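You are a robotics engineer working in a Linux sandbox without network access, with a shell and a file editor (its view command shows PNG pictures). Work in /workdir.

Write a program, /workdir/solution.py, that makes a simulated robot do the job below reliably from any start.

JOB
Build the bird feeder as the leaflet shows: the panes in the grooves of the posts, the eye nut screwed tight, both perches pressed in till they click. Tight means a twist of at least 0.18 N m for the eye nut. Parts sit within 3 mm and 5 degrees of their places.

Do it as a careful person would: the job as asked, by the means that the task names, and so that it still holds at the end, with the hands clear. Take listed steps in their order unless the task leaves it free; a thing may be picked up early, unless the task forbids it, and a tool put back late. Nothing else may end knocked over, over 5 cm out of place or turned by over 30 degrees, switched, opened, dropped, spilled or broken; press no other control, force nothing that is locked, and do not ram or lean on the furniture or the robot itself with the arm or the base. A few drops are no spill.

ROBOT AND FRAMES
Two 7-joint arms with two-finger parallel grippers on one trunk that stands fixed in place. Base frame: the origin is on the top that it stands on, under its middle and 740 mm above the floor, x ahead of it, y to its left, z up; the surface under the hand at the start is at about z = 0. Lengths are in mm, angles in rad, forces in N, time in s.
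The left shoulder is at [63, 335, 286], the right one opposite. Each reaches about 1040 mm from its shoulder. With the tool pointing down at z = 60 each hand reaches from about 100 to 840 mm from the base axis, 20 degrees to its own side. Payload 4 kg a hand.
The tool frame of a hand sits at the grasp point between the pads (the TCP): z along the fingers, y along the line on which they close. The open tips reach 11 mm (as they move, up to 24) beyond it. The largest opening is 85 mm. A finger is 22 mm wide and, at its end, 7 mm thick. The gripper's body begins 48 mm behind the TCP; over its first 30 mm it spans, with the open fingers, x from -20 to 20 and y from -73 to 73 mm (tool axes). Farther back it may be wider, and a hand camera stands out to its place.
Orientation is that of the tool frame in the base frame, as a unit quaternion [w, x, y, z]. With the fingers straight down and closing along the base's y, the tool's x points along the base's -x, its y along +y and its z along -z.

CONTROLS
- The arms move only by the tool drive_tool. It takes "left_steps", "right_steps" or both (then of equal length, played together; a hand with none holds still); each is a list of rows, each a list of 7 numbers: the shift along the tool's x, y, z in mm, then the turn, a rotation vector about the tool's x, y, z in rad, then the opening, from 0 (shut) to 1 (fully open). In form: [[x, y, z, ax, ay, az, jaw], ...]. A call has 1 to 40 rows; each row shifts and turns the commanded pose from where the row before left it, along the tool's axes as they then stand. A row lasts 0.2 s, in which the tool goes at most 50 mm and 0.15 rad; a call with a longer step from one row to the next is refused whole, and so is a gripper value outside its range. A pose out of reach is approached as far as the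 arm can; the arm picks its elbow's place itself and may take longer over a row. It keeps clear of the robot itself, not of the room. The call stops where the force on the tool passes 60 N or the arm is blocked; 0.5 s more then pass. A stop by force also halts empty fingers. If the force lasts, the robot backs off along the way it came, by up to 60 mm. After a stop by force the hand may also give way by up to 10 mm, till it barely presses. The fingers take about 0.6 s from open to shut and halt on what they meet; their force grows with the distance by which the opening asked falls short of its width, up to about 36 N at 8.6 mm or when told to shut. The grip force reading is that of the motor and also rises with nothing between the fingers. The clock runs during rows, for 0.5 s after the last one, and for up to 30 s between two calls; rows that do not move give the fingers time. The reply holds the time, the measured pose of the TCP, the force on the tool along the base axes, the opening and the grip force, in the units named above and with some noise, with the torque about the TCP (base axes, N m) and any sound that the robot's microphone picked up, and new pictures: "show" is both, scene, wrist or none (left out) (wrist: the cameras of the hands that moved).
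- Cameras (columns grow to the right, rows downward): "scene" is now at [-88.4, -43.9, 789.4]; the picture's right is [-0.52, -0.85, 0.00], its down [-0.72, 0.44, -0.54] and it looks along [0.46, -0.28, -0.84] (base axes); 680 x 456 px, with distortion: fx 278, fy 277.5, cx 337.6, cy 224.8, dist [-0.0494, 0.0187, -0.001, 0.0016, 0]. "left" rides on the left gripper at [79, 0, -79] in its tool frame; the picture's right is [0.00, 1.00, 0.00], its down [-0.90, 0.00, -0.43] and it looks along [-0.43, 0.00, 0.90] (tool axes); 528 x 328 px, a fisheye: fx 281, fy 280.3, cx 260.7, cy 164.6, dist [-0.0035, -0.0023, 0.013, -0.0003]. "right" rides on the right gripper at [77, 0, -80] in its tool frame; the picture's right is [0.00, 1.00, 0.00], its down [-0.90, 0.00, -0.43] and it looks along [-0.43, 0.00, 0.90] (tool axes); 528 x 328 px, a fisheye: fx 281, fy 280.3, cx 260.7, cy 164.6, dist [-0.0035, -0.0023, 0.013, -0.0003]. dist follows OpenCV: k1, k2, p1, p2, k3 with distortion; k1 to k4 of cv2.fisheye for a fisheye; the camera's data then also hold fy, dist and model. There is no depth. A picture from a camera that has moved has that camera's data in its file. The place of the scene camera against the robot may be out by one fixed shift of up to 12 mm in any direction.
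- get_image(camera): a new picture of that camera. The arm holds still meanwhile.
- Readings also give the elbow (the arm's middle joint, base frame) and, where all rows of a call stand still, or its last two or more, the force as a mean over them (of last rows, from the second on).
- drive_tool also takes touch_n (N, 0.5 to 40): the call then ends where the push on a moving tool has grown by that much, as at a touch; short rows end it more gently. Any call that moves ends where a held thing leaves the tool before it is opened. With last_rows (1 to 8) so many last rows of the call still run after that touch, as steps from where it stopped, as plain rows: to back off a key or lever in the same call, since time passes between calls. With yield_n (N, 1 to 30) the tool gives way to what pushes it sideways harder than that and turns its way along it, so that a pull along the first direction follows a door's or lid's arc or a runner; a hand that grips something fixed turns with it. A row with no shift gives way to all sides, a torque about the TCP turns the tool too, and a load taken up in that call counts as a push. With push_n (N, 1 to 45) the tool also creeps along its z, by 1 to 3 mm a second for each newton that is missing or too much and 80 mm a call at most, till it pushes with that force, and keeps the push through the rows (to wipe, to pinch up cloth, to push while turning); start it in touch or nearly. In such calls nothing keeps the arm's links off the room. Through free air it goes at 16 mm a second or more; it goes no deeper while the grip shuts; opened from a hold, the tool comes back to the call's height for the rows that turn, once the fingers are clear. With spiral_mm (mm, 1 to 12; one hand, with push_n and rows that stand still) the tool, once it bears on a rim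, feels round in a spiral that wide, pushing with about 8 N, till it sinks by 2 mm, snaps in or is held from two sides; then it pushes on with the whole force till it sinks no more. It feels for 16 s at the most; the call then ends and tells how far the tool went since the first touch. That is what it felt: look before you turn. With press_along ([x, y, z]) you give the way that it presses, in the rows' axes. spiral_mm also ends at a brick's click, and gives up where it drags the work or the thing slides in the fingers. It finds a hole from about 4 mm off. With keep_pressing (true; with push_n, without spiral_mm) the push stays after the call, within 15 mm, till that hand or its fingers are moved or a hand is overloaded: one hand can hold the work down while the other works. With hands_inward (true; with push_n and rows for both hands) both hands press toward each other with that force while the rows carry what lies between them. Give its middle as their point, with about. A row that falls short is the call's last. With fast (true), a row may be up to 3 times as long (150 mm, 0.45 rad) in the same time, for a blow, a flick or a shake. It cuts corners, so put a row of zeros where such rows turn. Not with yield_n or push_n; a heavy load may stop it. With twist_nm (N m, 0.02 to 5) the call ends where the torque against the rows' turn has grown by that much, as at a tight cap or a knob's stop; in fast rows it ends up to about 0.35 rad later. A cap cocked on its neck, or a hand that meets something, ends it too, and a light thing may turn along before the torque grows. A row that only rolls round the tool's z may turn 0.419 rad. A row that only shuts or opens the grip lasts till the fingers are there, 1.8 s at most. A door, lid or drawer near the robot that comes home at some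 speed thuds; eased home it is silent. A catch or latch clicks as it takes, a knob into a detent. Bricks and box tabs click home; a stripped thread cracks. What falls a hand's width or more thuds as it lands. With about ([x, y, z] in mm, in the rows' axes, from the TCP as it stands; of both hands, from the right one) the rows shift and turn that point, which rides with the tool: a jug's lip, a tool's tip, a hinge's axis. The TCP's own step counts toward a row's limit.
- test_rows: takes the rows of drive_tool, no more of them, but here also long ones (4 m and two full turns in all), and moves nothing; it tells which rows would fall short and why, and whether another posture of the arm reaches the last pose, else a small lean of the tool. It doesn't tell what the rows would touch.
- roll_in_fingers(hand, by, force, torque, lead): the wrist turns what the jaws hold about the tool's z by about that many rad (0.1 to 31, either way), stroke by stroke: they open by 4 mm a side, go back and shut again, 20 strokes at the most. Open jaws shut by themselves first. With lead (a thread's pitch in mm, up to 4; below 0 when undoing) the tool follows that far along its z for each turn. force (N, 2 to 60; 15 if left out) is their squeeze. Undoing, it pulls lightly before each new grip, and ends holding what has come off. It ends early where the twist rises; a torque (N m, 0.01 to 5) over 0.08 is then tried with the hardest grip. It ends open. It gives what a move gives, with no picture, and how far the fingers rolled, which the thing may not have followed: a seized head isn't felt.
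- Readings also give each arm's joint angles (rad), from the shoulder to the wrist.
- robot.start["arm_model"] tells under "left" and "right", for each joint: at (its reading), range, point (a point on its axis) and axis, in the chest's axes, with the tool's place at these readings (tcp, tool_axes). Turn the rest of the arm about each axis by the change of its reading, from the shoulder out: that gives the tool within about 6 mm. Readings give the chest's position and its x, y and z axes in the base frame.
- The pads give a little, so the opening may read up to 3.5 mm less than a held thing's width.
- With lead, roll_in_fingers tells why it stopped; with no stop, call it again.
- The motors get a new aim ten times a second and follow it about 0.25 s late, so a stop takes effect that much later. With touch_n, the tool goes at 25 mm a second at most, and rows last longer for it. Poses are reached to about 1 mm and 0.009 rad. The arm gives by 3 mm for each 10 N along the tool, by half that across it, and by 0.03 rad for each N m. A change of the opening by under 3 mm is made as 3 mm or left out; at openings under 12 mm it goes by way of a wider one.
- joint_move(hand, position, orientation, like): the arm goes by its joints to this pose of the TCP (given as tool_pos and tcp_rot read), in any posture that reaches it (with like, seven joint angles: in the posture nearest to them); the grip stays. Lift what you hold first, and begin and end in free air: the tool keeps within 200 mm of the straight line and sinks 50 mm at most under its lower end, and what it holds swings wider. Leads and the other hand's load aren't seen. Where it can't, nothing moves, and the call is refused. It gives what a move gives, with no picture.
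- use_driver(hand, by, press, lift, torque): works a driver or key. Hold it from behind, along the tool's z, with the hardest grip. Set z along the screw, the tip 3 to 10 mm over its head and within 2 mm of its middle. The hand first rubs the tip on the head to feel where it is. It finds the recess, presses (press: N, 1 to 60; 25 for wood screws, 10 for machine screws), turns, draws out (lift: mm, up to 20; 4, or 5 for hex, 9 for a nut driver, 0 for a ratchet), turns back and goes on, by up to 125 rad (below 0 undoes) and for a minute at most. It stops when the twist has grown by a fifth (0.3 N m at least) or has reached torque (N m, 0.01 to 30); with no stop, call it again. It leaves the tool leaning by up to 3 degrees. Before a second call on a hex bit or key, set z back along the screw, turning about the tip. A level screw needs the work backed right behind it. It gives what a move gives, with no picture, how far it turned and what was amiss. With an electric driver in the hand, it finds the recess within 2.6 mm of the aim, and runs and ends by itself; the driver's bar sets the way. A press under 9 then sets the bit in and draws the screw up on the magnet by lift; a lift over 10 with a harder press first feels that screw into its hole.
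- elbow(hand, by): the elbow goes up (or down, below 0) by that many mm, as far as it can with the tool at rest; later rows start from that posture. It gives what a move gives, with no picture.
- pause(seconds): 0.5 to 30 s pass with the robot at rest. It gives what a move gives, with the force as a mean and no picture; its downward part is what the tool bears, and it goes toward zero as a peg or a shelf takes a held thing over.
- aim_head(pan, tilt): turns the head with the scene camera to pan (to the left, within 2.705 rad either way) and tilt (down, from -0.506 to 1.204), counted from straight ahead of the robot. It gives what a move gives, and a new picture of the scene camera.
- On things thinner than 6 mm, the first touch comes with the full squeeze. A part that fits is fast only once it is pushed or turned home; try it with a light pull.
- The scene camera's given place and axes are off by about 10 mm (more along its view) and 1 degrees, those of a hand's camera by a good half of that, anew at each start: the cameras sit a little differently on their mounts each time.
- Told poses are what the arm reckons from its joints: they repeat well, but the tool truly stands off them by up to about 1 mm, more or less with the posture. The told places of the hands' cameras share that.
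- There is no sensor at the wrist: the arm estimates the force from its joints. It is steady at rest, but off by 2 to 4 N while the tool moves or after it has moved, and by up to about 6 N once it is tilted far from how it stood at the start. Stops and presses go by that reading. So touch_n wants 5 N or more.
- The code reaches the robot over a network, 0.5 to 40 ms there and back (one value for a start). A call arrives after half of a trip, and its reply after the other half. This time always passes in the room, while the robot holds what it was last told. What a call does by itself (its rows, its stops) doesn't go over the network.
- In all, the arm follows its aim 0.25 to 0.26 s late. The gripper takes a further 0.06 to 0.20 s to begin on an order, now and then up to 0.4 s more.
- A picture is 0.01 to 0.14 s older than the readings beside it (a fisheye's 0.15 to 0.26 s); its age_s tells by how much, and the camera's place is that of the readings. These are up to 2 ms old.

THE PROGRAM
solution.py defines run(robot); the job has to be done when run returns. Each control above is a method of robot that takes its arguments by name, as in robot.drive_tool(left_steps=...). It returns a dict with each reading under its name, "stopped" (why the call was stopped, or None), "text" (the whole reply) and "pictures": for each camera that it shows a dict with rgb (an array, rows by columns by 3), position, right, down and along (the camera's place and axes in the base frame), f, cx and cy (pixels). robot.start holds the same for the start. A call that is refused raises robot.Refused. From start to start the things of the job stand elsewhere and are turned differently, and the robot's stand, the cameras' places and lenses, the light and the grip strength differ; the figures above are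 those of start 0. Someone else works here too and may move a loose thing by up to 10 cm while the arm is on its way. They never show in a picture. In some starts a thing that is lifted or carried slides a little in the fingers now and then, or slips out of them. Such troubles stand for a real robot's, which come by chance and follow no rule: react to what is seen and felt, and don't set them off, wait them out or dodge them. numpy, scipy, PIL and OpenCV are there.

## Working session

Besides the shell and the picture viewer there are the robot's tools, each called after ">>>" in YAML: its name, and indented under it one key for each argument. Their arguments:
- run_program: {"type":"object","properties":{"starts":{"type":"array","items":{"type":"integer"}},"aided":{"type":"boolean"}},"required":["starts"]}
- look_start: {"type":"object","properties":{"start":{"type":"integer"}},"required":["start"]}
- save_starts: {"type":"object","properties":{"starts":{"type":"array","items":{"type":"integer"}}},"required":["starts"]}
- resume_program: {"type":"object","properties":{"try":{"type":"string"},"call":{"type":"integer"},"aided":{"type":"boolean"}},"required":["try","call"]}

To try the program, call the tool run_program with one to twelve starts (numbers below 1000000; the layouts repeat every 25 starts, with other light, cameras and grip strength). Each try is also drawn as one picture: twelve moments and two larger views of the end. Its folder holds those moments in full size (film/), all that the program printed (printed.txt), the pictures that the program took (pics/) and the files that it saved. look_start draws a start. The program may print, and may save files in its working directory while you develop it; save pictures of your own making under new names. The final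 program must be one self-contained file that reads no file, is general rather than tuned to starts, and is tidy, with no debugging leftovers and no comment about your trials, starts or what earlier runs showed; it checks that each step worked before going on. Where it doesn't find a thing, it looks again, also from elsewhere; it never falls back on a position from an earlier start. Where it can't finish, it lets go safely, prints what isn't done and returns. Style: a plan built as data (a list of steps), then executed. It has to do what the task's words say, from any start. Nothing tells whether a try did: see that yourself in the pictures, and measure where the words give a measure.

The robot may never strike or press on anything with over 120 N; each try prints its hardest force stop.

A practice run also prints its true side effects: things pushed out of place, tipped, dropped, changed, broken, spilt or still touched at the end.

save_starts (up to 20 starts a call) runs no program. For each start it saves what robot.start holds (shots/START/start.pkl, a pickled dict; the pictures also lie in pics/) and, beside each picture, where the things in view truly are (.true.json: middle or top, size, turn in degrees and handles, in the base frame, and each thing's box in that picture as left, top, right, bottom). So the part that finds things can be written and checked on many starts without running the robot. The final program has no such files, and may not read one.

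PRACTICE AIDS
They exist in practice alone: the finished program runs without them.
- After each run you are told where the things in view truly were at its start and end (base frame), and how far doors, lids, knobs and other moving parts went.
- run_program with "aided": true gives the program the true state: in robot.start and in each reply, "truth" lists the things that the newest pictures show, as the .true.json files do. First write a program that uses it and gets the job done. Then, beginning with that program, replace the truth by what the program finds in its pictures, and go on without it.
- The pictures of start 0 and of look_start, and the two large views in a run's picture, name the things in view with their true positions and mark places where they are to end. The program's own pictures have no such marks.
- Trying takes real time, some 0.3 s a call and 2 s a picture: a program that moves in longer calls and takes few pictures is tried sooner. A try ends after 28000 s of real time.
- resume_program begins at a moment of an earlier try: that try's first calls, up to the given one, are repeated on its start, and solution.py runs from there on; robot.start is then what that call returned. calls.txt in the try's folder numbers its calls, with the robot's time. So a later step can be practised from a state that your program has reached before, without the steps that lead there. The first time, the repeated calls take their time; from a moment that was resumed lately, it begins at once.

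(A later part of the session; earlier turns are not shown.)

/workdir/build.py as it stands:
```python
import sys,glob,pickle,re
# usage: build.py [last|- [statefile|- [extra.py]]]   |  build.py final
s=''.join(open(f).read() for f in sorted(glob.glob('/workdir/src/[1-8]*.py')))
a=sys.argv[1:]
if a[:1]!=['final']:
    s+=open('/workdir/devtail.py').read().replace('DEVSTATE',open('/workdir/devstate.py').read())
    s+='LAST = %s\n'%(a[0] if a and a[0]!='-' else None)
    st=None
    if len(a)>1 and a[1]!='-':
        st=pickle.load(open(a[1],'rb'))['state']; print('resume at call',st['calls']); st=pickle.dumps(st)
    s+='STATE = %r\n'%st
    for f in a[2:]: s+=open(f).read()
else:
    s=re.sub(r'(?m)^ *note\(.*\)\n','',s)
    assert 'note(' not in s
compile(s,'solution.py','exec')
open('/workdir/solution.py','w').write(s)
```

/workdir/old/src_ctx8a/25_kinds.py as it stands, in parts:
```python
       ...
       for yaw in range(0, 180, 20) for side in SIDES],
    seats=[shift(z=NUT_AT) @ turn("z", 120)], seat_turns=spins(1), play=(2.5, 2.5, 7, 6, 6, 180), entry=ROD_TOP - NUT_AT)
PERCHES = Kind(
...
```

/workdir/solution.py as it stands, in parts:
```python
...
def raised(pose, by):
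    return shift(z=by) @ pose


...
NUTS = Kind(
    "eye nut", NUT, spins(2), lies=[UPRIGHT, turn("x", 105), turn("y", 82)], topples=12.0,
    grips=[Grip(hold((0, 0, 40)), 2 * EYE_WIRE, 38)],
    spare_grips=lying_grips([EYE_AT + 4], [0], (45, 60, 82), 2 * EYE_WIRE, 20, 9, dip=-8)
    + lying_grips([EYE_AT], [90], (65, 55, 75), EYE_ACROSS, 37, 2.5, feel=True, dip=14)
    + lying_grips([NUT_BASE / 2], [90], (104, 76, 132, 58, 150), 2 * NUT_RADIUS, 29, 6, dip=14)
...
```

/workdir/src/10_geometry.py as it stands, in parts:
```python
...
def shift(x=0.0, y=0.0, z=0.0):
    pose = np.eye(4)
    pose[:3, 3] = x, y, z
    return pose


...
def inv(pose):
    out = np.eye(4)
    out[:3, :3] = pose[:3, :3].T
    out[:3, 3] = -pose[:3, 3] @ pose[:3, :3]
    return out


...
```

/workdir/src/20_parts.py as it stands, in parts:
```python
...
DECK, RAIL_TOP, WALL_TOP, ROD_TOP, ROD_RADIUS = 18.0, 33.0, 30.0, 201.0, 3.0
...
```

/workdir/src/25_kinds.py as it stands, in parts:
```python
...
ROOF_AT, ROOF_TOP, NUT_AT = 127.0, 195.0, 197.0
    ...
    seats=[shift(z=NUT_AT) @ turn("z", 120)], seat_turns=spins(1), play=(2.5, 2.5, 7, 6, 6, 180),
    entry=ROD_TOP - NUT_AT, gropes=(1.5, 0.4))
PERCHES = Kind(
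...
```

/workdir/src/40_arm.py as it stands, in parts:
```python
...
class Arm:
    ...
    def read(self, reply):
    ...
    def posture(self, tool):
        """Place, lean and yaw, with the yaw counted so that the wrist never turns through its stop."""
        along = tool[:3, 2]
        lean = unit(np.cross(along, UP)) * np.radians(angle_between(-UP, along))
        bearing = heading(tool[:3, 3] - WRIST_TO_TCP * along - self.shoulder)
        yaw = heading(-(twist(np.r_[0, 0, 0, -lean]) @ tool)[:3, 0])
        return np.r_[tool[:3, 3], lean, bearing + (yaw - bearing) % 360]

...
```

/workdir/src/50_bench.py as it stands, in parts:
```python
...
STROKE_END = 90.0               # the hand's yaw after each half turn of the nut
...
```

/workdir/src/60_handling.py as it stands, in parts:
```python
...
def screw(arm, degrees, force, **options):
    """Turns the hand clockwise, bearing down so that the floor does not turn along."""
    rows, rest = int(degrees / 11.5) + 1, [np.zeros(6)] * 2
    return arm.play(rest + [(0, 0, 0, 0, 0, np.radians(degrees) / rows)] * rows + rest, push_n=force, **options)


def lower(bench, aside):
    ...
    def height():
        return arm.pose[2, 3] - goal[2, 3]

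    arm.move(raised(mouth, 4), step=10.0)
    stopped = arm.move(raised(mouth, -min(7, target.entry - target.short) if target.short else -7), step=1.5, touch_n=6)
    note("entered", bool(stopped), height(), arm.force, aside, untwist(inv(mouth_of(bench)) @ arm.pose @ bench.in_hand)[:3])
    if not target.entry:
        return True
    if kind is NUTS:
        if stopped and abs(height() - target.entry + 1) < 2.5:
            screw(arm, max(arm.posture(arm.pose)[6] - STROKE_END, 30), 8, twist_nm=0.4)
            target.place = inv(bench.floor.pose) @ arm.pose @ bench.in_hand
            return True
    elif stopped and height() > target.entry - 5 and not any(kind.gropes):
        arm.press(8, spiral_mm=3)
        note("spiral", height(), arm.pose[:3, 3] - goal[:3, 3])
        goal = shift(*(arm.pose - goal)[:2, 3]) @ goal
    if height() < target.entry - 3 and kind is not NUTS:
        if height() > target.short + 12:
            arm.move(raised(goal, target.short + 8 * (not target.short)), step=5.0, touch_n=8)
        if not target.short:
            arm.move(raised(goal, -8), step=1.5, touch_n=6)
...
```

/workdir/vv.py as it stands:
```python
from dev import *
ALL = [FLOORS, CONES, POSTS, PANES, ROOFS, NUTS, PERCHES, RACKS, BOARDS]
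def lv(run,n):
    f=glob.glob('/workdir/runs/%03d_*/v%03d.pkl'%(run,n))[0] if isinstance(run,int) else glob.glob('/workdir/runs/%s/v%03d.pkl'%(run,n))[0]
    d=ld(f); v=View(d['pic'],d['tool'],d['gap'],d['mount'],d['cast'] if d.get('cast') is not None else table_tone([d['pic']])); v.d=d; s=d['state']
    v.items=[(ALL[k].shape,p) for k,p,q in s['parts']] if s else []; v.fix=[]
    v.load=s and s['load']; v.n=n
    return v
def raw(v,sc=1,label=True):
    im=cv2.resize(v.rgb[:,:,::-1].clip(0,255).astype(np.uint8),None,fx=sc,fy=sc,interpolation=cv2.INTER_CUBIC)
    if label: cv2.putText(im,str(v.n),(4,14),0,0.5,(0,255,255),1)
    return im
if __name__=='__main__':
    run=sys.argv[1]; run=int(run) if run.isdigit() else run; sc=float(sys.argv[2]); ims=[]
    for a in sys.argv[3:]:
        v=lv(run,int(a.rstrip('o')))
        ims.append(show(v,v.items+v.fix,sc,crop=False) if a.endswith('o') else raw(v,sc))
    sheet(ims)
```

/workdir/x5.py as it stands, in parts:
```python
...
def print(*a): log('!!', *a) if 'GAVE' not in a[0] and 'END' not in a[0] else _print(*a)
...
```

```bash
cd /workdir && cat > t72.py <<'E'
import pickle,glob,numpy as np,sys
from tr import *
np.set_printoptions(precision=1,suppress=True,linewidth=200)
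for n in range(103,116):
    d=ld('runs/056_start193/v%03d.pkl'%n)
    T={t['name']:t for t in d['truth'] or []}
    f=lambda k:(T[k]['centre'],T[k]['foot_top_z'],T[k]['tilt']) if k in T else None
    print(n,d['call'],d['side'],d['tool'][:3,3],d['gap'],f('eye nut'),f('bird feeder floor'))
E
python t72.py
```

```text
103 374 right [ 572.2 -733.2  111.3] 85.1 ([570.0, -733.0, 19.0], [0.0, 39.0], 0) ([522.0, -248.0, 101.0], [0.0, 201.0], 0)
104 377 right [ 566.6 -729.8   83.7] 40.5 ([570.0, -733.0, 19.0], [0.0, 39.0], 0) ([522.0, -248.0, 101.0], [0.0, 201.0], 0)
105 383 right [ 522.1 -248.1  254.4] 5.5 ([523.0, -249.0, 235.0], [215.0, 255.0], 3) ([522.0, -248.0, 101.0], [0.0, 201.0], 0)
106 386 right [ 521.2 -247.6  260. ] 5.5 ([523.0, -250.0, 241.0], [221.0, 261.0], 3) ([522.0, -248.0, 101.0], [0.0, 201.0], 0)
107 391 right [ 521.4 -247.5  260. ] 5.5 ([523.0, -250.0, 241.0], [221.0, 261.0], 3) ([522.0, -248.0, 101.0], [0.0, 201.0], 0)
108 396 right [ 522.1 -248.2  259.8] 5.5 ([524.0, -251.0, 241.0], [221.0, 261.0], 3) ([522.0, -248.0, 101.0], [0.0, 201.0], 0)
109 401 right [ 521.9 -248.2  259.4] 5.5 ([523.0, -251.0, 240.0], [220.0, 260.0], 3) ([522.0, -248.0, 101.0], [0.0, 201.0], 0)
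110 406 right [ 522.3 -247.4  260.3] 5.5 ([524.0, -250.0, 241.0], [221.0, 261.0], 3) ([522.0, -248.0, 101.0], [0.0, 201.0], 0)
111 411 right [494.1  77.6  67.5] 5.5 ([497.0, 77.0, 48.0], [29.0, 68.0], 0) ([522.0, -249.0, 101.0], [0.0, 201.0], 0)
112 417 right [494.   77.2  92.4] 38.0 ([497.0, 77.0, 27.0], [8.0, 47.0], 0) ([522.0, -249.0, 101.0], [0.0, 201.0], 0)
113 419 right [495.9  79.  116.9] 85.1 ([497.0, 77.0, 27.0], [8.0, 47.0], 0) ([522.0, -249.0, 101.0], [0.0, 201.0], 0)
114 421 right [496.2  76.4 117.2] 85.1 ([497.0, 77.0, 27.0], [8.0, 47.0], 0) ([522.0, -249.0, 101.0], [0.0, 201.0], 0)
115 423 right [498.9  76.3 117.1] 85.1 ([497.0, 77.0, 27.0], [8.0, 47.0], 0) ([522.0, -249.0, 101.0], [0.0, 201.0], 0)
```

```bash
cd /workdir && cat ed.py && cat y2.py && python - <<'E'
import re
p='src/60_handling.py'; s=open(p).read()
old='''        if stopped and abs(height() - target.entry + 1) < 2.5:
            screw(arm, max(arm.posture(arm.pose)[6] - STROKE_END, 30), 8, twist_nm=0.4)
            target.place = inv(bench.floor.pose) @ arm.pose @ bench.in_hand
            return True
'''
new='''        early = height() - target.entry + 1
        if stopped and abs(early) < 2.5:
            screw(arm, max(arm.posture(arm.pose)[6] - STROKE_END, 30), 8, twist_nm=0.4)
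            target.place = inv(bench.floor.pose) @ arm.pose @ bench.in_hand
            return True
        bench.in_hand = shift(z=early) @ bench.in_hand      # the touch tells better than the camera how low it hangs
'''
assert s.count(old)==1; open(p,'w').write(s.replace(old,new))
p='src/25_kinds.py'; s=open(p).read()
old='entry=ROD_TOP - NUT_AT, gropes=(1.5, 0.4))'
assert s.count(old)==1; open(p,'w').write(s.replace(old,'entry=ROD_TOP - NUT_AT)'))
E
grep -n "gropes" src/*.py; sed -n 1,120p src/50_bench.py
```

```text
import glob
def _f(p): return p if '/' in p else glob.glob('/workdir/src/'+p.replace('.py','')+'*.py')[0]
def sub(p,a,b):
    p=_f(p); s=open(p).read(); assert s.count(a)==1,(p,s.count(a),a); open(p,'w').write(s.replace(a,b))
def cut(p,a,b,new):
    p=_f(p); s=open(p).read(); i=s.index(a); j=s.index(b,i) if b else len(s); open(p,'w').write(s[:i]+new+s[j:])

_lower = lower; _done = []
PERCHES.play = (4.6, 8.0, 8.0, 180, 9, 9)
def lower(bench, aside):
    if bench.load.kind is PERCHES and bench.target.base is bench.floor and bench.load not in _done:
        _done.append(bench.load); aside = (3.4, 0); log('OFFSET')
    return _lower(bench, aside)
src/25_kinds.py:73:    gropes: tuple = (0, 0)  # if a spiral would drag the work, it is tried so far aside instead
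src/25_kinds.py:118:    entry=POST_LENGTH - TENON - SILL, gropes=(0, 0.6), slides=65, slender=True, hands=("right",))
src/60_handling.py:493:    elif stopped and height() > target.entry - 5 and not any(kind.gropes):
src/60_handling.py:516:    for way in ((0, 0), (1, 1), (-1, -1), (-1, 1), (1, -1))[:5 if any(part.kind.gropes) else 3]:
src/60_handling.py:517:        if sight_in(bench) and lower(bench, np.multiply(way, part.kind.gropes)):


# ---------------------------------------------------------------- what stands where, and ways between it

LEFT, MIDDLE, RIGHT, BEHIND = (535.0, 60.0, 0.0), (525.0, -220.0, 0.0), (525.0, -500.0, 0.0), (350.0, -260.0, 0.0)
LAY_BYS = {"left": (550.0, 315.0, 0.0), "right": (570.0, -738.0, 0.0)}
HUBS = [upright((500, y, z), yaw) for z in (300, 380) for y in (-220, -450, 0) for yaw in (180, 90, 270)]
CLEAR_HEIGHT, SWING_HEIGHT, GOOD_ROOM, HOVER = 240.0, 310.0, 6.0, 15.0
STROKE_END = 90.0               # the hand's yaw after each half turn of the nut
EYE_LEVEL = 239.5               # the hand's height for turning it
TIGHT = 0.18


@dataclass(eq=False)
class Part:
    kind: Kind
    pose: np.ndarray
    lost: bool = True           # then its pose only tells where to look first
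    seat: np.ndarray = None     # its pose in the floor's frame, once it is built in
    home: np.ndarray = None     # where it was found first
    fast: bool = False          # clicked in, or not to be moved again
    leeway: float = 1.0         # the share of its kind's play that it is allowed
    sure: float = 0.0           # how surely it was seen last
    misses: tuple = ()          # poses in which the fingers did not get hold of it
    nudges: tuple = ()          # how and whither it was to be shifted

    @property
    def middle(self):
        return apply(self.pose, (self.kind.shape.low + self.kind.shape.high) / 2)


@dataclass(eq=False)
class Target:
    """Where a part is to go: a pose in the frame of the floor or of a board or, with no base, on the table."""
    base: Part
    place: np.ndarray
    entry: float                # how far above that the part begins to engage
    short: float = 0.0          # how far above it the fingers have to let go
    toll: float = 0.0           # how much less it is liked than others

    @property
    def pose(self):
        return self.base.pose @ self.place if self.base else self.place


def backed_off(tool, by=45.0):
    return tool @ shift(z=-by)


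class Bench:
    def __init__(self, robot):
        self.sounds = []                # since a part was last taken up
        self.left, self.right = Arm(robot, "left", self.sounds), Arm(robot, "right", self.sounds)
        self.arm = self.right           # the one that works
        self.vain = 0                   # searches that found nothing, in a row
        self.shaken = False             # the posts may have been touched since they were looked at
        kit = [(FLOORS, 1, MIDDLE), (RACKS, 1, RIGHT), (POSTS, 4, RIGHT), (PANES, 4, RIGHT), (ROOFS, 1, LEFT),
               (CONES, 1, LEFT), (NUTS, 1, LEFT), (BOARDS, 1, LEFT), (PERCHES, 2, LEFT)]
        self.parts = [Part(kind, shift(*spot)) for kind, count, spot in kit for _ in range(count)]
        self.floor, self.rack, self.board = (self.loose(kind)[0] for kind in (FLOORS, RACKS, BOARDS))
        self.leaflet = Part(LEAFLETS, shift(*BEHIND), lost=False)
        self.load = self.grip = self.in_hand = self.target = self.unchecked = None

    def loose(self, kind):
        return [part for part in self.parts if part.kind is kind and part.seat is None]

    def built(self, kind=None):
        return [part for part in self.parts if kind in (None, part.kind) and part.seat is not None]

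    def put(self, part, pose):
        """Notes where a part is; what is built in goes with the floor."""
        part.pose, part.lost = pose, False
        if part.seat is not None:
            part.seat = inv(self.floor.pose) @ pose
        for each in self.built():
            each.pose = self.floor.pose @ each.seat

    def things(self, *without):
        """The shapes and poses of all that is known, but for some parts."""
        if self.load is not None:
            self.load.pose = self.arm.pose @ self.in_hand
        return [(part.kind.shape, part.pose) for part in [*self.parts, self.leaflet]
                if not part.lost and part not in without] + [(FURNITURE, np.eye(4))]

    @property
    def snapped(self):
        return any("snap" in sound for sound in self.sounds)

    def other(self, arm):
        return self.left if arm is self.right else self.right

    def laden(self, arm):
        return arm is self.arm and self.load is not None

    def fixtures(self, *without):
        """As things, with the floor where it was last while it is lost."""
        return self.things(*without) + [(FLOOR, self.floor.pose)] * self.floor.lost

    def obstacles(self, arm):
        other = self.other(arm)
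        return self.fixtures(self.load if arm is self.arm else None) + [(hand(other.gap), other.pose)]

    def room(self, tool, gap, obstacles, within, laden=False):
        """The least distance from the hand, and from its load if asked, to the table and the obstacles."""
        for shape, pose in [(hand(gap), tool)] + ([(self.load.kind.shape, tool @ self.in_hand)] if laden else []):
            within = min(within, (shape.skin @ pose[2, :3]).min() + pose[2, 3])
            back = inv(pose)
            for other, where in obstacles:
                if within > -1:
                    within = shape.gap(other, back @ where, within)
        return within

    def passage(self, arm, tool, obstacles, within):
        """The room that a hand has on its way: with its load, or with its fingers both as they are and as they will be."""
        if not self.laden(arm) and abs(arm.opening - arm.gap) > 2:
            within = self.room(tool, arm.opening, obstacles, within)
        return self.room(tool, arm.gap, obstacles, within, self.laden(arm))

    def fits(self, tool):
        """Whether the working hand has ample room at a pose, within the reach of its arm."""
```

```bash
cd /workdir && cat > y3.py <<'E'

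import os
_grasp = grasp; _done = []
def grasp(bench, part, grip, target):
    if part.kind is not NUTS or target.base is not bench.floor or _done:
        return _grasp(bench, part, grip, target)
    _done.append(1)
    dz = (4.2, 3.2, 6.0, -5.0, 4.2, 2.2)[os.urandom(1)[0] % 6]
    print('OFFSET', dz)
    part.pose = raised(part.pose, max(dz, 0))
    _grasp(bench, part, grip, target)
    if dz < 0: bench.in_hand = shift(0.7 * dz, 0, -dz) @ bench.in_hand
E
python build.py - - y3.py && python -c "import solution"
```

```text
(no output)
```

>>> run_program:
  starts: [234,235,236,237,238,239,240,241]
  aided: true

```text
start 234: the program ran to its end; ended at 1037 s after 511 calls; force stops 0; side effects: none; picture: runs/064_start234/film.png
truly, at the start (base frame, mm): bird feeder floor middle [527.0, -226.0, 101.0], turned 91.0 degrees; seed cone middle [636.0, -35.0, 28.0], turned 89.0 degrees; grooved post middle [618.0, -584.0, 76.0], turned 90.0 degrees; feeder pane middle [415.0, -425.0, 58.0], turned 90.0 degrees; grooved post middle [618.0, -519.0, 76.0], turned 90.0 degrees; feeder pane middle [415.0, -549.0, 58.0], turned 90.0 degrees; grooved post middle [618.0, -454.0, 76.0], turned -180.0 degrees; feeder pane middle [515.0, -425.0, 58.0], turned 90.0 degrees; grooved post middle [618.0, -389.0, 76.0], turned 0.0 degrees; feeder pane middle [515.0, -549.0, 58.0], turned 90.0 degrees; feeder roof middle [473.0, 97.0, 42.0], turned 89.0 degrees; eye nut middle [501.0, -44.0, 27.0], turned 89.0 degrees; round perch middle [603.0, 100.0, 21.0], turned 89.0 degrees; round perch middle [653.0, 100.0, 21.0], turned 89.0 degrees; cream parts board middle [513.0, -487.0, 13.0], turned 90.0 degrees; leaflet middle [245.0, -233.0, 133.0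], turned 89.0 degrees
truly, at the end (base frame, mm): bird feeder floor middle [526.0, -229.0, 101.0], turned 94.0 degrees; seed cone middle [526.0, -229.0, 38.0], turned 59.0 degrees; grooved post middle [484.0, -278.0, 67.0], turned 4.0 degrees; feeder pane middle [480.0, -232.0, 80.0], turned -86.0 degrees; grooved post middle [575.0, -272.0, 67.0], turned 94.0 degrees; feeder pane middle [529.0, -275.0, 80.0], turned 4.0 degrees; grooved post middle [477.0, -186.0, 67.0], turned -87.0 degrees; feeder pane middle [572.0, -226.0, 80.0], turned 93.0 degrees; grooved post middle [569.0, -180.0, 67.0], turned -176.0 degrees; feeder roof middle [526.0, -228.0, 161.0], turned 4.0 degrees; eye nut middle [526.0, -229.0, 214.0], turned 33.0 degrees; round perch middle [419.0, -236.0, 27.0], turned 94.0 degrees; round perch middle [634.0, -222.0, 27.0], turned 94.0 degrees; teal t-shirt middle [264.0, -746.0, 44.0], its own corners (two of the hem, then the upper outer ends) [[257.0, -748.0, 33.0], [251.0, -743.0, 7.0], [325.0, -756.0, 6.0], [181.0, -777.0, 6.0]], the middle of its top edge [262.0, -804.0, 7.0], 15% lying open; cream parts board middle [513.0, -487.0, 13.0], turned 90.0 degrees; splint basket middle [270.0, -752.0, 28.0], turned 90.0 degrees
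set post 4 in its socket: the part slipped out of the fingers
slide pane 4 into its grooves: the part slipped out of the fingers
OFFSET 4.2
screw the eye nut tight: the eye nut binds before it is down
The eye nut took a twist of 0.47 N m.
END after call 510 cpu 81

start 235: the program ran to its end; ended at 2573 s after 1064 calls; force stops 0; side effects: none; picture: runs/064_start235/film.png
truly, at the start (base frame, mm): bird feeder floor middle [538.0, -210.0, 101.0], turned 104.0 degrees; seed cone middle [635.0, -25.0, 28.0], turned 89.0 degrees; grooved post middle [627.0, -590.0, 76.0], turned 92.0 degrees; feeder pane middle [418.0, -439.0, 58.0], turned 92.0 degrees; grooved post middle [624.0, -525.0, 76.0], turned 92.0 degrees; feeder pane middle [423.0, -563.0, 58.0], turned 92.0 degrees; grooved post middle [621.0, -460.0, 76.0], turned -178.0 degrees; feeder pane middle [518.0, -435.0, 58.0], turned 92.0 degrees; grooved post middle [619.0, -395.0, 76.0], turned 2.0 degrees; feeder pane middle [523.0, -559.0, 58.0], turned 92.0 degrees; feeder roof middle [472.0, 107.0, 42.0], turned 89.0 degrees; eye nut middle [500.0, -33.0, 27.0], turned 89.0 degrees; round perch middle [603.0, 110.0, 21.0], turned 89.0 degrees; round perch middle [653.0, 110.0, 21.0], turned 89.0 degrees; cream parts board middle [518.0, -497.0, 13.0], turned 92.0 degrees; teal t-shirt middle [264.0, -746.0, 44.0], its own corners (two of the hem, then the upper outer ends) [[257.0, -748.0, 33.0], [251.0, -743.0, 7.0], [325.0, -756.0, 6.0], [181.0, -777.0, 6.0]], the middle of its top edge [262.0, -804.0, 7.0], 15% lying open
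truly, at the end (base frame, mm): bird feeder floor middle [539.0, -211.0, 101.0], turned 103.0 degrees; seed cone middle [539.0, -211.0, 38.0], turned 54.0 degrees; grooved post middle [505.0, -266.0, 67.0], turned 14.0 degrees; feeder pane middle [494.0, -222.0, 80.0], turned -76.0 degrees; grooved post middle [595.0, -245.0, 67.0], turned 103.0 degrees; feeder pane middle [549.0, -255.0, 80.0], turned -166.0 degrees; grooved post middle [573.0, -155.0, 67.0], turned -167.0 degrees; feeder pane middle [583.0, -199.0, 80.0], turned -76.0 degrees; grooved post middle [483.0, -177.0, 67.0], turned -77.0 degrees; feeder pane middle [528.0, -166.0, 80.0], turned -166.0 degrees; feeder roof middle [540.0, -210.0, 161.0], turned 104.0 degrees; eye nut middle [539.0, -211.0, 214.0], turned 57.0 degrees; round perch middle [609.0, 97.0, 21.0], turned 87.0 degrees; round perch middle [434.0, -236.0, 27.0], turned 103.0 degrees; teal t-shirt middle [264.0, -746.0, 44.0], its own corners (two of the hem, then the upper outer ends) [[257.0, -748.0, 33.0], [251.0, -743.0, 7.0], [325.0, -756.0, 6.0], [181.0, -777.0, 6.0]], the middle of its top edge [262.0, -804.0, 7.0], 15% lying open; cream parts board middle [518.0, -497.0, 13.0], turned 92.0 degrees
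find the floor: the floor is not clearly seen
find the other parts: the plain board is not to be seen
OFFSET 6.0
The eye nut took a twist of 0.33 N m.
lay perch 2 in its notches: no grip fits the perch
lay perch 2 in its notches: the plain board is not to be seen
lay perch 2 in its notches: the perch is not where it was seen
lay perch 2 in its notches: the plain board is not to be seen
lay perch 2 in its notches: no grip fits the perch
lay perch 2 in its notches: the plain board is not to be seen
GAVE UP at 19 lay perch 2 in its notches

start 236: the program ran to its end; ended at 998 s after 471 calls; force stops 0; side effects: none; picture: runs/064_start236/film.png
truly, at the start (base frame, mm): bird feeder floor middle [511.0, -220.0, 101.0], turned 92.0 degrees; seed cone middle [638.0, -34.0, 28.0], turned 86.0 degrees; grooved post middle [637.0, -576.0, 76.0], turned 92.0 degrees; feeder pane middle [430.0, -423.0, 58.0], turned 92.0 degrees; grooved post middle [635.0, -511.0, 76.0], turned 92.0 degrees; feeder pane middle [433.0, -546.0, 58.0], turned 92.0 degrees; grooved post middle [633.0, -446.0, 76.0], turned -178.0 degrees; feeder pane middle [529.0, -420.0, 58.0], turned 92.0 degrees; grooved post middle [631.0, -381.0, 76.0], turned 2.0 degrees; feeder pane middle [533.0, -544.0, 58.0], turned 92.0 degrees; feeder roof middle [481.0, 107.0, 42.0], turned 86.0 degrees; eye nut middle [502.0, -35.0, 27.0], turned 86.0 degrees; round perch middle [612.0, 103.0, 21.0], turned 86.0 degrees; round perch middle [662.0, 100.0, 21.0], turned 86.0 degrees; teal t-shirt middle [264.0, -746.0, 44.0], its own corners (two of the hem, then the upper outer ends) [[257.0, -748.0, 33.0], [251.0, -743.0, 7.0], [325.0, -756.0, 6.0], [181.0, -777.0, 6.0]],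 the middle of its top edge [262.0, -804.0, 7.0], 15% lying open; cream parts board middle [529.0, -482.0, 13.0], turned 92.0 degrees
truly, at the end (base frame, mm): bird feeder floor middle [512.0, -221.0, 101.0], turned 91.0 degrees; seed cone middle [513.0, -221.0, 38.0], turned 57.0 degrees; grooved post middle [468.0, -268.0, 67.0], turned 1.0 degrees; feeder pane middle [467.0, -222.0, 80.0], turned 91.0 degrees; grooved post middle [560.0, -266.0, 67.0], turned 91.0 degrees; feeder pane middle [514.0, -267.0, 80.0], turned 1.0 degrees; grooved post middle [465.0, -176.0, 67.0], turned -88.0 degrees; feeder pane middle [559.0, -220.0, 80.0], turned -89.0 degrees; grooved post middle [557.0, -174.0, 67.0], turned -179.0 degrees; feeder pane middle [512.0, -174.0, 80.0], turned -178.0 degrees; feeder roof middle [513.0, -221.0, 161.0], turned 92.0 degrees; eye nut middle [512.0, -221.0, 214.0], turned 39.0 degrees; round perch middle [620.0, -218.0, 27.0], turned 91.0 degrees; round perch middle [404.0, -224.0, 27.0], turned 91.0 degrees; teal t-shirt middle [264.0, -746.0, 44.0], its own corners (two of the hem, then the upper outer ends) [[257.0, -748.0, 33.0], [251.0, -743.0, 7.0], [325.0, -756.0, 6.0], [181.0, -777.0, 6.0]], the middle of its top edge [262.0, -804.0, 7.0], 15% lying open; cream parts board middle [529.0, -482.0, 13.0], turned 92.0 degrees
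slide pane 4 into its grooves: the part slipped out of the fingers
OFFSET 6.0
start the eye nut on the rod: the part slipped out of the fingers
The eye nut took a twist of 0.38 N m.
END after call 470 cpu 81

start 237: the program ran to its end; ended at 1242 s after 594 calls; force stops 0; side effects: none; picture: runs/064_start237/film.png
truly, at the start (base frame, mm): bird feeder floor middle [539.0, -229.0, 101.0], turned 103.0 degrees; seed cone middle [639.0, -8.0, 28.0], turned 91.0 degrees; grooved post middle [635.0, -613.0, 76.0], turned 90.0 degrees; feeder pane middle [432.0, -453.0, 58.0], turned 90.0 degrees; grooved post middle [635.0, -548.0, 76.0], turned 90.0 degrees; feeder pane middle [432.0, -577.0, 58.0], turned 90.0 degrees; grooved post middle [635.0, -483.0, 76.0], turned 180.0 degrees; feeder pane middle [532.0, -453.0, 58.0], turned 90.0 degrees; grooved post middle [635.0, -418.0, 76.0], turned 0.0 degrees; feeder pane middle [532.0, -577.0, 58.0], turned 90.0 degrees; feeder roof middle [473.0, 120.0, 42.0], turned 91.0 degrees; eye nut middle [505.0, -19.0, 27.0], turned 91.0 degrees; round perch middle [603.0, 127.0, 21.0], turned 91.0 degrees; round perch middle [653.0, 128.0, 21.0], turned 91.0 degrees; cream parts board middle [530.0, -515.0, 13.0], turned 90.0 degrees; cream parts board middle [533.0, 81.0, 11.0], turned 91.0 degrees
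truly, at the end (base frame, mm): bird feeder floor middle [539.0, -230.0, 101.0], turned 102.0 degrees; seed cone middle [539.0, -230.0, 38.0], turned 162.0 degrees; grooved post middle [594.0, -265.0, 67.0], turned 102.0 degrees; feeder pane middle [549.0, -275.0, 80.0], turned 12.0 degrees; grooved post middle [485.0, -195.0, 67.0], turned -78.0 degrees; feeder pane middle [495.0, -240.0, 80.0], turned 102.0 degrees; grooved post middle [574.0, -175.0, 67.0], turned -168.0 degrees; feeder pane middle [584.0, -220.0, 80.0], turned 102.0 degrees; grooved post middle [504.0, -285.0, 67.0], turned 13.0 degrees; feeder roof middle [539.0, -230.0, 161.0], turned 103.0 degrees; eye nut middle [539.0, -230.0, 214.0], turned 59.0 degrees; round perch middle [433.0, -253.0, 27.0], turned 102.0 degrees; round perch middle [645.0, -208.0, 27.0], turned 102.0 degrees; teal t-shirt middle [264.0, -746.0, 44.0], its own corners (two of the hem, then the upper outer ends) [[257.0, -748.0, 33.0], [251.0, -743.0, 7.0], [325.0, -756.0, 6.0], [181.0, -777.0, 6.0]], the middle of its top edge [262.0, -804.0, 7.0], 15% lying open; cream parts board middle [530.0, -515.0, 13.0], turned 90.0 degrees; splint basket middle [270.0, -752.0, 28.0], turned 90.0 degrees
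set post 1 in its socket: the part slipped out of the fingers
slide pane 2 into its grooves: the part slipped out of the fingers
OFFSET 3.2
The eye nut took a twist of 0.33 N m.
END after call 593 cpu 109

start 238: the program ran to its end; ended at 843 s after 390 calls; force stops 0; side effects: none; picture: runs/064_start238/film.png
truly, at the start (base frame, mm): bird feeder floor middle [526.0, -216.0, 101.0], turned 75.0 degrees; seed cone middle [640.0, -28.0, 28.0], turned 91.0 degrees; grooved post middle [635.0, -613.0, 76.0], turned 90.0 degrees; feeder pane middle [432.0, -453.0, 58.0], turned 90.0 degrees; grooved post middle [635.0, -548.0, 76.0], turned 90.0 degrees; feeder pane middle [432.0, -577.0, 58.0], turned 90.0 degrees; grooved post middle [635.0, -482.0, 76.0], turned 180.0 degrees; feeder pane middle [532.0, -453.0, 58.0], turned 90.0 degrees; grooved post middle [635.0, -418.0, 76.0], turned 0.0 degrees; feeder pane middle [532.0, -577.0, 58.0], turned 90.0 degrees; feeder roof middle [472.0, 98.0, 42.0], turned 91.0 degrees; eye nut middle [505.0, -41.0, 27.0], turned 91.0 degrees; round perch middle [602.0, 106.0, 21.0], turned 91.0 degrees; round perch middle [652.0, 108.0, 21.0], turned 91.0 degrees; cream parts board middle [530.0, -515.0, 13.0], turned 90.0 degrees; leaflet middle [251.0, -259.0, 133.0], turned 86.0 degrees
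truly, at the end (base frame, mm): bird feeder floor middle [527.0, -219.0, 101.0], turned 74.0 degrees; seed cone middle [527.0, -219.0, 38.0], turned -134.0 degrees; grooved post middle [559.0, -276.0, 67.0], turned 74.0 degrees; grooved post middle [470.0, -251.0, 67.0], turned -16.0 degrees; feeder pane middle [515.0, -264.0, 80.0], turned 164.0 degrees; feeder pane middle [483.0, -207.0, 80.0], turned -106.0 degrees; grooved post middle [495.0, -162.0, 67.0], turned -105.0 degrees; feeder roof middle [527.0, -219.0, 161.0], turned 74.0 degrees; eye nut middle [527.0, -219.0, 214.0], turned 26.0 degrees; round perch middle [423.0, -189.0, 27.0], turned 74.0 degrees; round perch middle [631.0, -248.0, 27.0], turned 74.0 degrees; teal t-shirt middle [264.0, -745.0, 44.0], its own corners (two of the hem, then the upper outer ends) [[257.0, -748.0, 33.0], [251.0, -743.0, 7.0], [325.0, -756.0, 6.0], [181.0, -777.0, 6.0]], the middle of its top edge [262.0, -804.0, 7.0], 15% lying open; cream parts board middle [530.0, -515.0, 13.0], turned 90.0 degrees; splint basket middle [270.0, -752.0, 28.0], turned 90.0 degrees; scrap tray middle [280.0, 315.0, 23.0], turned 90.0 degrees; leaflet middle [251.0, -259.0, 133.0], turned 86.0 degrees
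OFFSET -5.0
The eye nut took a twist of 0.39 N m.
END after call 388 cpu 63

start 239: the program ran to its end; ended at 894 s after 411 calls; force stops 0; side effects: none; picture: runs/064_start239/film.png
truly, at the start (base frame, mm): bird feeder floor middle [504.0, -190.0, 101.0], turned 89.0 degrees; seed cone middle [636.0, -15.0, 28.0], turned 89.0 degrees; grooved post middle [627.0, -599.0, 76.0], turned 91.0 degrees; feeder pane middle [421.0, -444.0, 58.0], turned 91.0 degrees; grooved post middle [626.0, -534.0, 76.0], turned 91.0 degrees; feeder pane middle [423.0, -568.0, 58.0], turned 91.0 degrees; grooved post middle [624.0, -469.0, 76.0], turned -179.0 degrees; feeder pane middle [521.0, -442.0, 58.0], turned 91.0 degrees; grooved post middle [623.0, -404.0, 76.0], turned 1.0 degrees; feeder pane middle [523.0, -566.0, 58.0], turned 91.0 degrees; feeder roof middle [472.0, 117.0, 42.0], turned 89.0 degrees; eye nut middle [500.0, -23.0, 27.0], turned 89.0 degrees; round perch middle [603.0, 121.0, 21.0], turned 89.0 degrees; round perch middle [653.0, 120.0, 21.0], turned 89.0 degrees; cream parts board middle [520.0, -504.0, 13.0], turned 91.0 degrees; cream parts board middle [531.0, 76.0, 11.0], turned 89.0 degrees
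truly, at the end (base frame, mm): bird feeder floor middle [507.0, -192.0, 101.0], turned 88.0 degrees; seed cone middle [507.0, -192.0, 38.0], turned -178.0 degrees; grooved post middle [551.0, -240.0, 67.0], turned 88.0 degrees; feeder pane middle [553.0, -194.0, 80.0], turned 88.0 degrees; grooved post middle [460.0, -237.0, 67.0], turned -2.0 degrees; feeder pane middle [506.0, -238.0, 80.0], turned 178.0 degrees; grooved post middle [555.0, -148.0, 67.0], turned 178.0 degrees; feeder pane middle [461.0, -191.0, 80.0], turned -92.0 degrees; grooved post middle [463.0, -145.0, 67.0], turned -92.0 degrees; feeder pane middle [509.0, -147.0, 80.0], turned 178.0 degrees; feeder roof middle [507.0, -192.0, 161.0], turned 88.0 degrees; eye nut middle [507.0, -192.0, 214.0], turned 45.0 degrees; round perch middle [399.0, -188.0, 27.0], turned 88.0 degrees; round perch middle [615.0, -196.0, 27.0], turned 88.0 degrees; teal t-shirt middle [264.0, -746.0, 44.0], its own corners (two of the hem, then the upper outer ends) [[257.0, -748.0, 33.0], [251.0, -743.0, 7.0], [325.0, -756.0, 6.0], [181.0, -777.0, 6.0]], the middle of its top edge [262.0, -804.0, 7.0], 15% lying open; cream parts board middle [520.0, -504.0, 13.0], turned 91.0 degrees
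set the roof on: the roof is not where it was seen
OFFSET 4.2
The eye nut took a twist of 0.41 N m.
END after call 410 cpu 73

start 240: the program ran to its end; ended at 876 s after 428 calls; force stops 0; side effects: none; picture: runs/064_start240/film.png
truly, at the start (base frame, mm): bird feeder floor middle [519.0, -230.0, 101.0], turned 97.0 degrees; seed cone middle [637.0, -26.0, 28.0], turned 88.0 degrees; grooved post middle [628.0, -605.0, 76.0], turned 88.0 degrees; feeder pane middle [432.0, -438.0, 58.0], turned 88.0 degrees; grooved post middle [631.0, -540.0, 76.0], turned 88.0 degrees; feeder pane middle [427.0, -562.0, 58.0], turned 88.0 degrees; grooved post middle [633.0, -475.0, 76.0], turned 178.0 degrees; feeder pane middle [531.0, -442.0, 58.0], turned 88.0 degrees; grooved post middle [635.0, -410.0, 76.0], turned -2.0 degrees; feeder pane middle [527.0, -566.0, 58.0], turned 88.0 degrees; feeder roof middle [476.0, 109.0, 42.0], turned 88.0 degrees; eye nut middle [502.0, -32.0, 27.0], turned 88.0 degrees; round perch middle [607.0, 110.0, 21.0], turned 88.0 degrees; round perch middle [657.0, 108.0, 21.0], turned 88.0 degrees; leaflet middle [254.0, -215.0, 133.0], turned 88.0 degrees; cream parts board middle [535.0, 67.0, 11.0], turned 88.0 degrees
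truly, at the end (base frame, mm): bird feeder floor middle [521.0, -233.0, 101.0], turned 97.0 degrees; seed cone middle [520.0, -233.0, 38.0], turned -164.0 degrees; grooved post middle [481.0, -284.0, 67.0], turned 7.0 degrees; feeder pane middle [475.0, -239.0, 80.0], turned -83.0 degrees; grooved post middle [572.0, -273.0, 67.0], turned 98.0 degrees; feeder pane middle [526.0, -278.0, 80.0], turned -173.0 degrees; grooved post middle [561.0, -182.0, 67.0], turned -173.0 degrees; feeder pane middle [566.0, -228.0, 80.0], turned 97.0 degrees; grooved post middle [470.0, -193.0, 67.0], turned -83.0 degrees; feeder roof middle [521.0, -233.0, 161.0], turned 97.0 degrees; eye nut middle [521.0, -233.0, 214.0], turned 43.0 degrees; round perch middle [413.0, -245.0, 27.0], turned 97.0 degrees; round perch middle [628.0, -220.0, 27.0], turned 97.0 degrees; teal t-shirt middle [264.0, -745.0, 44.0], its own corners (two of the hem, then the upper outer ends) [[257.0, -748.0, 33.0], [251.0, -743.0, 7.0], [325.0, -756.0, 6.0], [181.0, -777.0, 6.0]], the middle of its top edge [262.0, -804.0, 7.0], 15% lying open; cream parts board middle [527.0, -504.0, 13.0], turned 88.0 degrees; splint basket middle [270.0, -752.0, 28.0], turned 90.0 degrees
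OFFSET 3.2
The eye nut took a twist of 0.50 N m.
END after call 427 cpu 64

start 241: the program ran to its end; ended at 911 s after 442 calls; force stops 0; side effects: none; picture: runs/064_start241/film.png
truly, at the start (base frame, mm): bird feeder floor middle [513.0, -219.0, 101.0], turned 92.0 degrees; seed cone middle [627.0, -52.0, 28.0], turned 82.0 degrees; grooved post middle [622.0, -577.0, 76.0], turned 86.0 degrees; feeder pane middle [431.0, -403.0, 58.0], turned 86.0 degrees; grooved post middle [627.0, -512.0, 76.0], turned 86.0 degrees; feeder pane middle [422.0, -527.0, 58.0], turned 86.0 degrees; grooved post middle [631.0, -447.0, 76.0], turned 176.0 degrees; feeder pane middle [531.0, -410.0, 58.0], turned 86.0 degrees; grooved post middle [636.0, -382.0, 76.0], turned -4.0 degrees; feeder pane middle [522.0, -534.0, 58.0], turned 86.0 degrees; feeder roof middle [482.0, 101.0, 42.0], turned 82.0 degrees; eye nut middle [492.0, -42.0, 27.0], turned 82.0 degrees; round perch middle [612.0, 87.0, 21.0], turned 82.0 degrees; round perch middle [662.0, 80.0, 21.0], turned 82.0 degrees; cream parts board middle [524.0, -472.0, 13.0], turned 86.0 degrees; cream parts board middle [536.0, 53.0, 11.0], turned 82.0 degrees
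truly, at the end (base frame, mm): bird feeder floor middle [515.0, -218.0, 101.0], turned 95.0 degrees; seed cone middle [515.0, -218.0, 38.0], turned 70.0 degrees; grooved post middle [473.0, -268.0, 67.0], turned 4.0 degrees; feeder pane middle [470.0, -222.0, 80.0], turned 95.0 degrees; grooved post middle [565.0, -260.0, 67.0], turned 94.0 degrees; feeder pane middle [519.0, -264.0, 80.0], turned -175.0 degrees; grooved post middle [466.0, -176.0, 67.0], turned -85.0 degrees; feeder pane middle [561.0, -214.0, 80.0], turned -86.0 degrees; grooved post middle [558.0, -169.0, 67.0], turned -175.0 degrees; feeder pane middle [512.0, -173.0, 80.0], turned -176.0 degrees; feeder roof middle [516.0, -219.0, 161.0], turned 95.0 degrees; eye nut middle [515.0, -218.0, 214.0], turned 29.0 degrees; round perch middle [408.0, -227.0, 27.0], turned 95.0 degrees; round perch middle [623.0, -210.0, 27.0], turned 95.0 degrees; teal t-shirt middle [264.0, -746.0, 44.0], its own corners (two of the hem, then the upper outer ends) [[257.0, -748.0, 33.0], [251.0, -743.0, 7.0], [325.0, -756.0, 6.0], [181.0, -777.0, 6.0]], the middle of its top edge [262.0, -804.0, 7.0], 15% lying open; cream parts board middle [524.0, -472.0, 13.0], turned 86.0 degrees
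set the roof on: the part slipped out of the fingers
OFFSET 3.2
screw the eye nut tight: the eye nut binds before it is down
The eye nut took a twist of 0.55 N m.
END after call 441 cpu 74
```

```bash
cd /workdir && cp old/final_ctx15a.py solution.py; for d in runs/064*; do echo "== $d"; awk '/STEP .* start the eye nut/{f=1} /STEP .* screw the eye/{f=0} f' $d/log.txt | grep "entered\|held\|OFFSET\|!!\|seen floor\|inspected\|touch" | cut -c1-130; done
```

```text
== runs/064_start234
!! OFFSET 4.2
   seen floor v[87] 0.78 moved [-0.02 -0.7  -1.34] [ 0.  -0.1  0.4] -> [ 528.56 -228.55   -1.21] [-0.1 -0.2  1.4]
   held eye nut v[87] 0.67 moved [1.02 0.06 0.38] [ 0.  -0.4  0. ] -> [ 527.85 -226.98  216.65] [  0.3  -0.2 120.9] 2.2 1.9 0.0
      [310 t628] touch [528.4, -228.1, 246.0] f [-1.4, 0.0, 2.2] m [0.26, -0.09, 0.08] row 4 (right hand)
   entered True 10.25 [-1.4  0.   2.2] [0 0] [ 0.93 -0.46  6.25]
   seen floor v[88] 0.79 moved [-1.26 -1.09 -0.52] [-0.1  0.1  0. ] -> [ 527.33 -229.66   -1.73] [-0.2 -0.1  1.4]
   held eye nut v[88] 0.94 moved [-0.09  0.16 -0.15] [ 0.  -0.2  0. ] -> [ 527.8  -228.98  215.15] [ -0.2  -0.4 121.5] 3.4 2.6 0.0
      [315 t635] touch [527.9, -228.6, 246.0] f [-0.8, 0.6, 0.4] m [0.03, -0.1, 0.12] row 7 (right hand)
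   entered True 3.37 [-0.8  0.6  0.4] [0 0] [ 0.51 -0.74 -0.62]
   seen floor v[89] 0.67 moved [0.22 0.7  0.1 ] [ 0.1 -0.1 -0. ] -> [ 527.53 -228.96   -1.63] [-0.1 -0.2  1.4]
   inspected 0.62 [ -0.18  -0.94   3.3   -0.43  -0.15 -30.01]
== runs/064_start235
!! OFFSET 6.0
   seen floor v[186] 0.83 moved [-0.37 -0.33 -0.21] [0.1 0.1 0.2] -> [ 538.94 -211.11    0.17] [-0.   0.1 14.3]
   held eye nut v[186] 0.83 moved [0.59 0.22 0.35] [ 0.  -0.1  0. ] -> [ 539.25 -210.44  217.05] [  0.2  -0.3 134.1] 1.9 1.2 0.0
      [526 t1197] touch [539.6, -210.6, 247.3] f [1.8, -0.4, 1.6] m [0.25, 0.21, -0.07] row 4 (right hand)
   entered True 10.48 [ 1.8 -0.4  1.6] [0 0] [ 0.61 -0.36  6.48]
   seen floor v[187] 0.83 moved [-0.8   1.03 -0.23] [-0.   0.1 -0.3] -> [ 537.91 -210.31   -0.06] [-0.   0.2 14. ]
   held eye nut v[187] 0.76 moved [-0.03 -0.08 -0.17] [-0.  -0.2 -0. ] -> [ 539.53 -211.47  215.7 ] [  0.3  -0.3 134.2] 1.9 1.9 0.
      [531 t1204] touch [539.0, -210.6, 247.1] f [1.1, -1.2, 2.2] m [0.34, 0.03, 0.05] row 7 (right hand)
   entered True 2.86 [ 1.1 -1.2  2.2] [0 0] [-0.26  0.31 -1.14]
   seen floor v[188] 0.68 moved [1.18 0.48 0.06] [ 0.1 -0.2 -0.3] -> [ 538.93 -209.55   -0.01] [ 0.  -0.  13.7]
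   inspected 0.67 [ -0.06   0.83   3.13   0.    -0.28 -42.01]
== runs/064_start236
!! OFFSET 6.0
      [254 t521] stopped in row 5 (right hand): the held thing left the tool; the commanded pose is now the measured one
!! start the eye nut on the rod: the part slipped out of the fingers
   seen floor v[72, 73, 74] 0.81 moved [-0.59  0.12  0.16] [ 0.1  0.1 -0.2] -> [ 511.05 -219.86    0.46] [0.  0.1 2.2]
   seen floor v[79] 0.78 moved [ 0.4  -0.39 -0.22] [-0.1 -0.   0.3] -> [ 511.46 -220.24    0.24] [-0.1  0.1  2.4]
   held eye nut v[79] 0.93 moved [0.35 0.17 0.01] [ 0.  -0.3 -0. ] -> [ 511.64 -220.27  216.32] [  0.1  -0.5 122.4] 2.0 1.2 0.0
      [279 t576] touch [512.4, -220.0, 241.1] f [-0.7, 0.4, 0.5] m [-0.18, -0.05, 0.09] row 7 (right hand)
   entered True 3.78 [-0.7  0.4  0.5] [0 0] [-0.61 -0.23 -0.22]
   seen floor v[80] 0.76 moved [ 1.13 -0.24 -0.16] [ 0.1 -0.1  0.5] -> [ 512.6  -220.43    0.08] [-0. -0.  3.]
   inspected 0.78 [ -0.24  -0.01   4.78  -0.23  -0.07 -32.48]
== runs/064_start237
!! OFFSET 3.2
   seen floor v[118] 0.83 moved [ 0.12 -0.16 -0.36] [0. 0. 0.] -> [ 540.33 -230.38    0.38] [-0.   0.  13.1]
   held eye nut v[118] 0.96 moved [-0.62 -0.09 -1.95] [-0.  -3.6 -0. ] -> [ 540.33 -230.52  213.87] [  0.3  -3.4 132.9] 2.2 4.9 8.
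   seen floor v[119] 0.86 moved [-0.22  0.24  0.05] [ 0.  0. -0.] -> [ 540.06 -230.19    0.42] [-0.   0.1 13. ]
   held eye nut v[119] 0.88 moved [0.49 0.2  0.21] [ 0. -0. -0.] -> [ 540.55 -229.53  216.09] [ -0.  -0. 133.] 5.9 5.5 0.0
      [409 t859] touch [539.3, -228.8, 243.9] f [-0.6, -1.7, 1.1] m [-0.19, -0.01, 0.03] row 6 (right hand)
   entered True 5.47 [-0.6 -1.7  1.1] [0 0] [-0.99  0.03  1.46]
   seen floor v[120] 0.69 moved [-0.24  0.11  0.04] [ 0.  -0.1  0.2] -> [ 539.8  -230.14    0.46] [-0.   0.  13.2]
   inspected 0.71 [ -0.99   0.03   6.46  -2.03   0.05 -42.23]
== runs/064_start238
!! OFFSET -5.0
   seen floor v[69] 0.96 moved [-0.1   0.   -0.38] [ 0.  -0.  -0.1] -> [ 527.22 -216.59    0.16] [ -0.    0.  -15.4]
   held eye nut v[69] 1.00 moved [-0.98  0.16 -0.4 ] [0.  0.3 0. ] -> [ 527.21 -217.24  216.68] [  0.    0.2 104.8] 4.3 3.2 0.0
   entered False -1.07 [ 1.8 -1.7  3.5] [0 0] [-0.09  0.16 -5.08]
   seen floor v[70] 0.94 moved [ 0.16 -0.09  0.16] [-0.  0.  0.] -> [ 527.35 -216.72    0.31] [ -0.    0.  -15.3]
   held eye nut v[70] 1.00 moved [-1.24 -0.09 -0.84] [-0.  -2.6  0. ] -> [ 527.77 -217.76  214.82] [ -0.1  -2.5 104.5] 2.0 3.0 8.0
      [247 t498] touch [527.0, -216.4, 240.6] f [0.2, -2.1, -0.8] m [0.27, 0.15, 0.11] row 9 (right hand)
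   entered True 1.22 [ 0.2 -2.1 -0.8] [0 0] [-0.61  0.35 -2.79]
   seen floor v[71] 0.76 moved [ 0.27 -0.87  0.1 ] [ 0.1 -0.  -0.6] -> [ 527.39 -217.62    0.41] [  0.    0.  -15.9]
   inspected 0.66 [ -0.28  -0.18   3.24  -0.82  -0.37 -29.42]
== runs/064_start239
!! OFFSET 4.2
   seen floor v[76] 0.86 moved [ 0.03 -0.09 -0.32] [0.  0.1 0.1] -> [ 505.53 -190.85    0.16] [ 0.   0.1 -1.6]
   held eye nut v[76] 0.67 moved [ 1.21 -0.05  0.61] [-0.  -0.3 -0. ] -> [ 505.48 -190.    217.19] [  0.2  -0.4 118.6] 2.4 2.2 0.0
      [257 t528] touch [506.5, -191.2, 245.4] f [-1.4, 0.6, 1.6] m [0.02, -0.25, -0.02] row 3 (right hand)
   entered True 8.72 [-1.4  0.6  1.6] [0 0] [ 0.8  -0.4   4.72]
   seen floor v[77] 0.87 moved [ 0.76 -1.4   0.03] [ 0.  -0.  -0.7] -> [ 506.26 -192.27    0.19] [ 0.   0.1 -2.4]
   held eye nut v[77] 1.00 moved [-0.23 -0.3  -0.25] [-0.1 -0.2 -0. ] -> [ 506.45 -191.52  215.81] [ -0.1   0.  118.1] 4.2 3.5 0.0
      [262 t535] touch [506.6, -192.5, 245.6] f [-0.7, -0.6, 2.3] m [0.25, -0.21, 0.05] row 7 (right hand)
   entered True 2.92 [-0.7 -0.6  2.3] [0 0] [ 0.55 -0.4  -1.09]
   seen floor v[78] 0.73 moved [ 0.66  0.43 -0.03] [-0.1 -0.1  0.4] -> [ 506.93 -191.86    0.16] [-0. -0. -2.]
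   inspected 0.71 [  1.61  -0.64   2.58  -0.44   0.16 -28.52]
== runs/064_start240
!! OFFSET 3.2
   seen floor v[72] 0.88 moved [-0.03 -0.15 -0.09] [-0.   0.1  0. ] -> [ 519.43 -232.26    0.12] [-0.1  0.1  6.8]
   held eye nut v[72] 0.95 moved [ 0.59 -0.22 -4.7 ] [-0.  -0.9 -0. ] -> [ 518.89 -231.92  210.86] [ -0.1  -0.9 127. ] 2.1 2.4 6.0
   seen floor v[73] 0.85 moved [-0.03  0.24 -0.12] [ 0. -0.  0.] -> [ 519.38 -232.02    0.  ] [-0.   0.1  6.9]
   held eye nut v[73] 0.90 moved [-0.2   0.02 -0.1 ] [-0. -0. -0.] -> [ 519.49 -232.09  216.06] [  0.1   0.2 127. ] 4.3 4.2 0.0
      [250 t490] touch [519.2, -232.7, 244.7] f [-0.3, 0.8, 0.0] m [-0.06, 0.08, -0.16] row 7 (right hand)
   entered True 2.76 [-0.3  0.8  0. ] [0 0] [-0.39  0.76 -1.25]
   seen floor v[74] 0.72 moved [ 0.76 -0.59  0.4 ] [ 0.  -0.1  0.1] -> [ 520.21 -232.52    0.41] [0.  0.  6.9]
   inspected 0.78 [ -0.36   0.72   4.06  -0.21  -0.14 -36.51]
== runs/064_start241
!! OFFSET 3.2
   seen floor v[76] 0.75 moved [-0.19 -0.11  0.14] [0.  0.1 0.1] -> [ 515.33 -217.78    0.04] [ 0.  -0.   1.8]
   held eye nut v[76] 0.67 moved [ 1.5  -0.13  0.96] [-0.  -0.2 -0. ] -> [ 514.62 -216.    216.58] [ -0.3  -0.2 121.8] 2.1 1.2 0.0
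      [263 t518] touch [516.3, -219.5, 243.7] f [0.3, 1.6, 1.2] m [-0.25, 0.02, 0.17] row 4 (right hand)
   entered True 8.24 [0.3 1.6 1.2] [0 0] [-0.51 -0.08  4.23]
   seen floor v[77] 0.81 moved [-0.18 -0.19 -0.16] [-0.  0. -0.] -> [ 515.16 -217.97   -0.12] [0.  0.  1.8]
   held eye nut v[77] 0.83 moved [-1.1   0.38 -0.72] [0.1 0.  0. ] -> [ 515.96 -219.45  215.41] [  0.2   0.1 121.8] 2.7 1.9 0.0
      [268 t525] touch [515.7, -217.5, 242.8] f [-1.5, -0.8, 0.0] m [0.13, -0.29, 0.03] row 8 (right hand)
   entered True 1.53 [-1.5 -0.8  0. ] [0 0] [ 0.76 -0.6  -2.46]
   seen floor v[78] 0.56 moved [1.71 0.08 0.05] [ 0.  -0.1 -0.1] -> [ 516.87 -217.84   -0.08] [ 0.  -0.1  1.8]
   inspected 0.68 [  0.92   0.33   1.63  -0.37  -0.24 -31.14]
```

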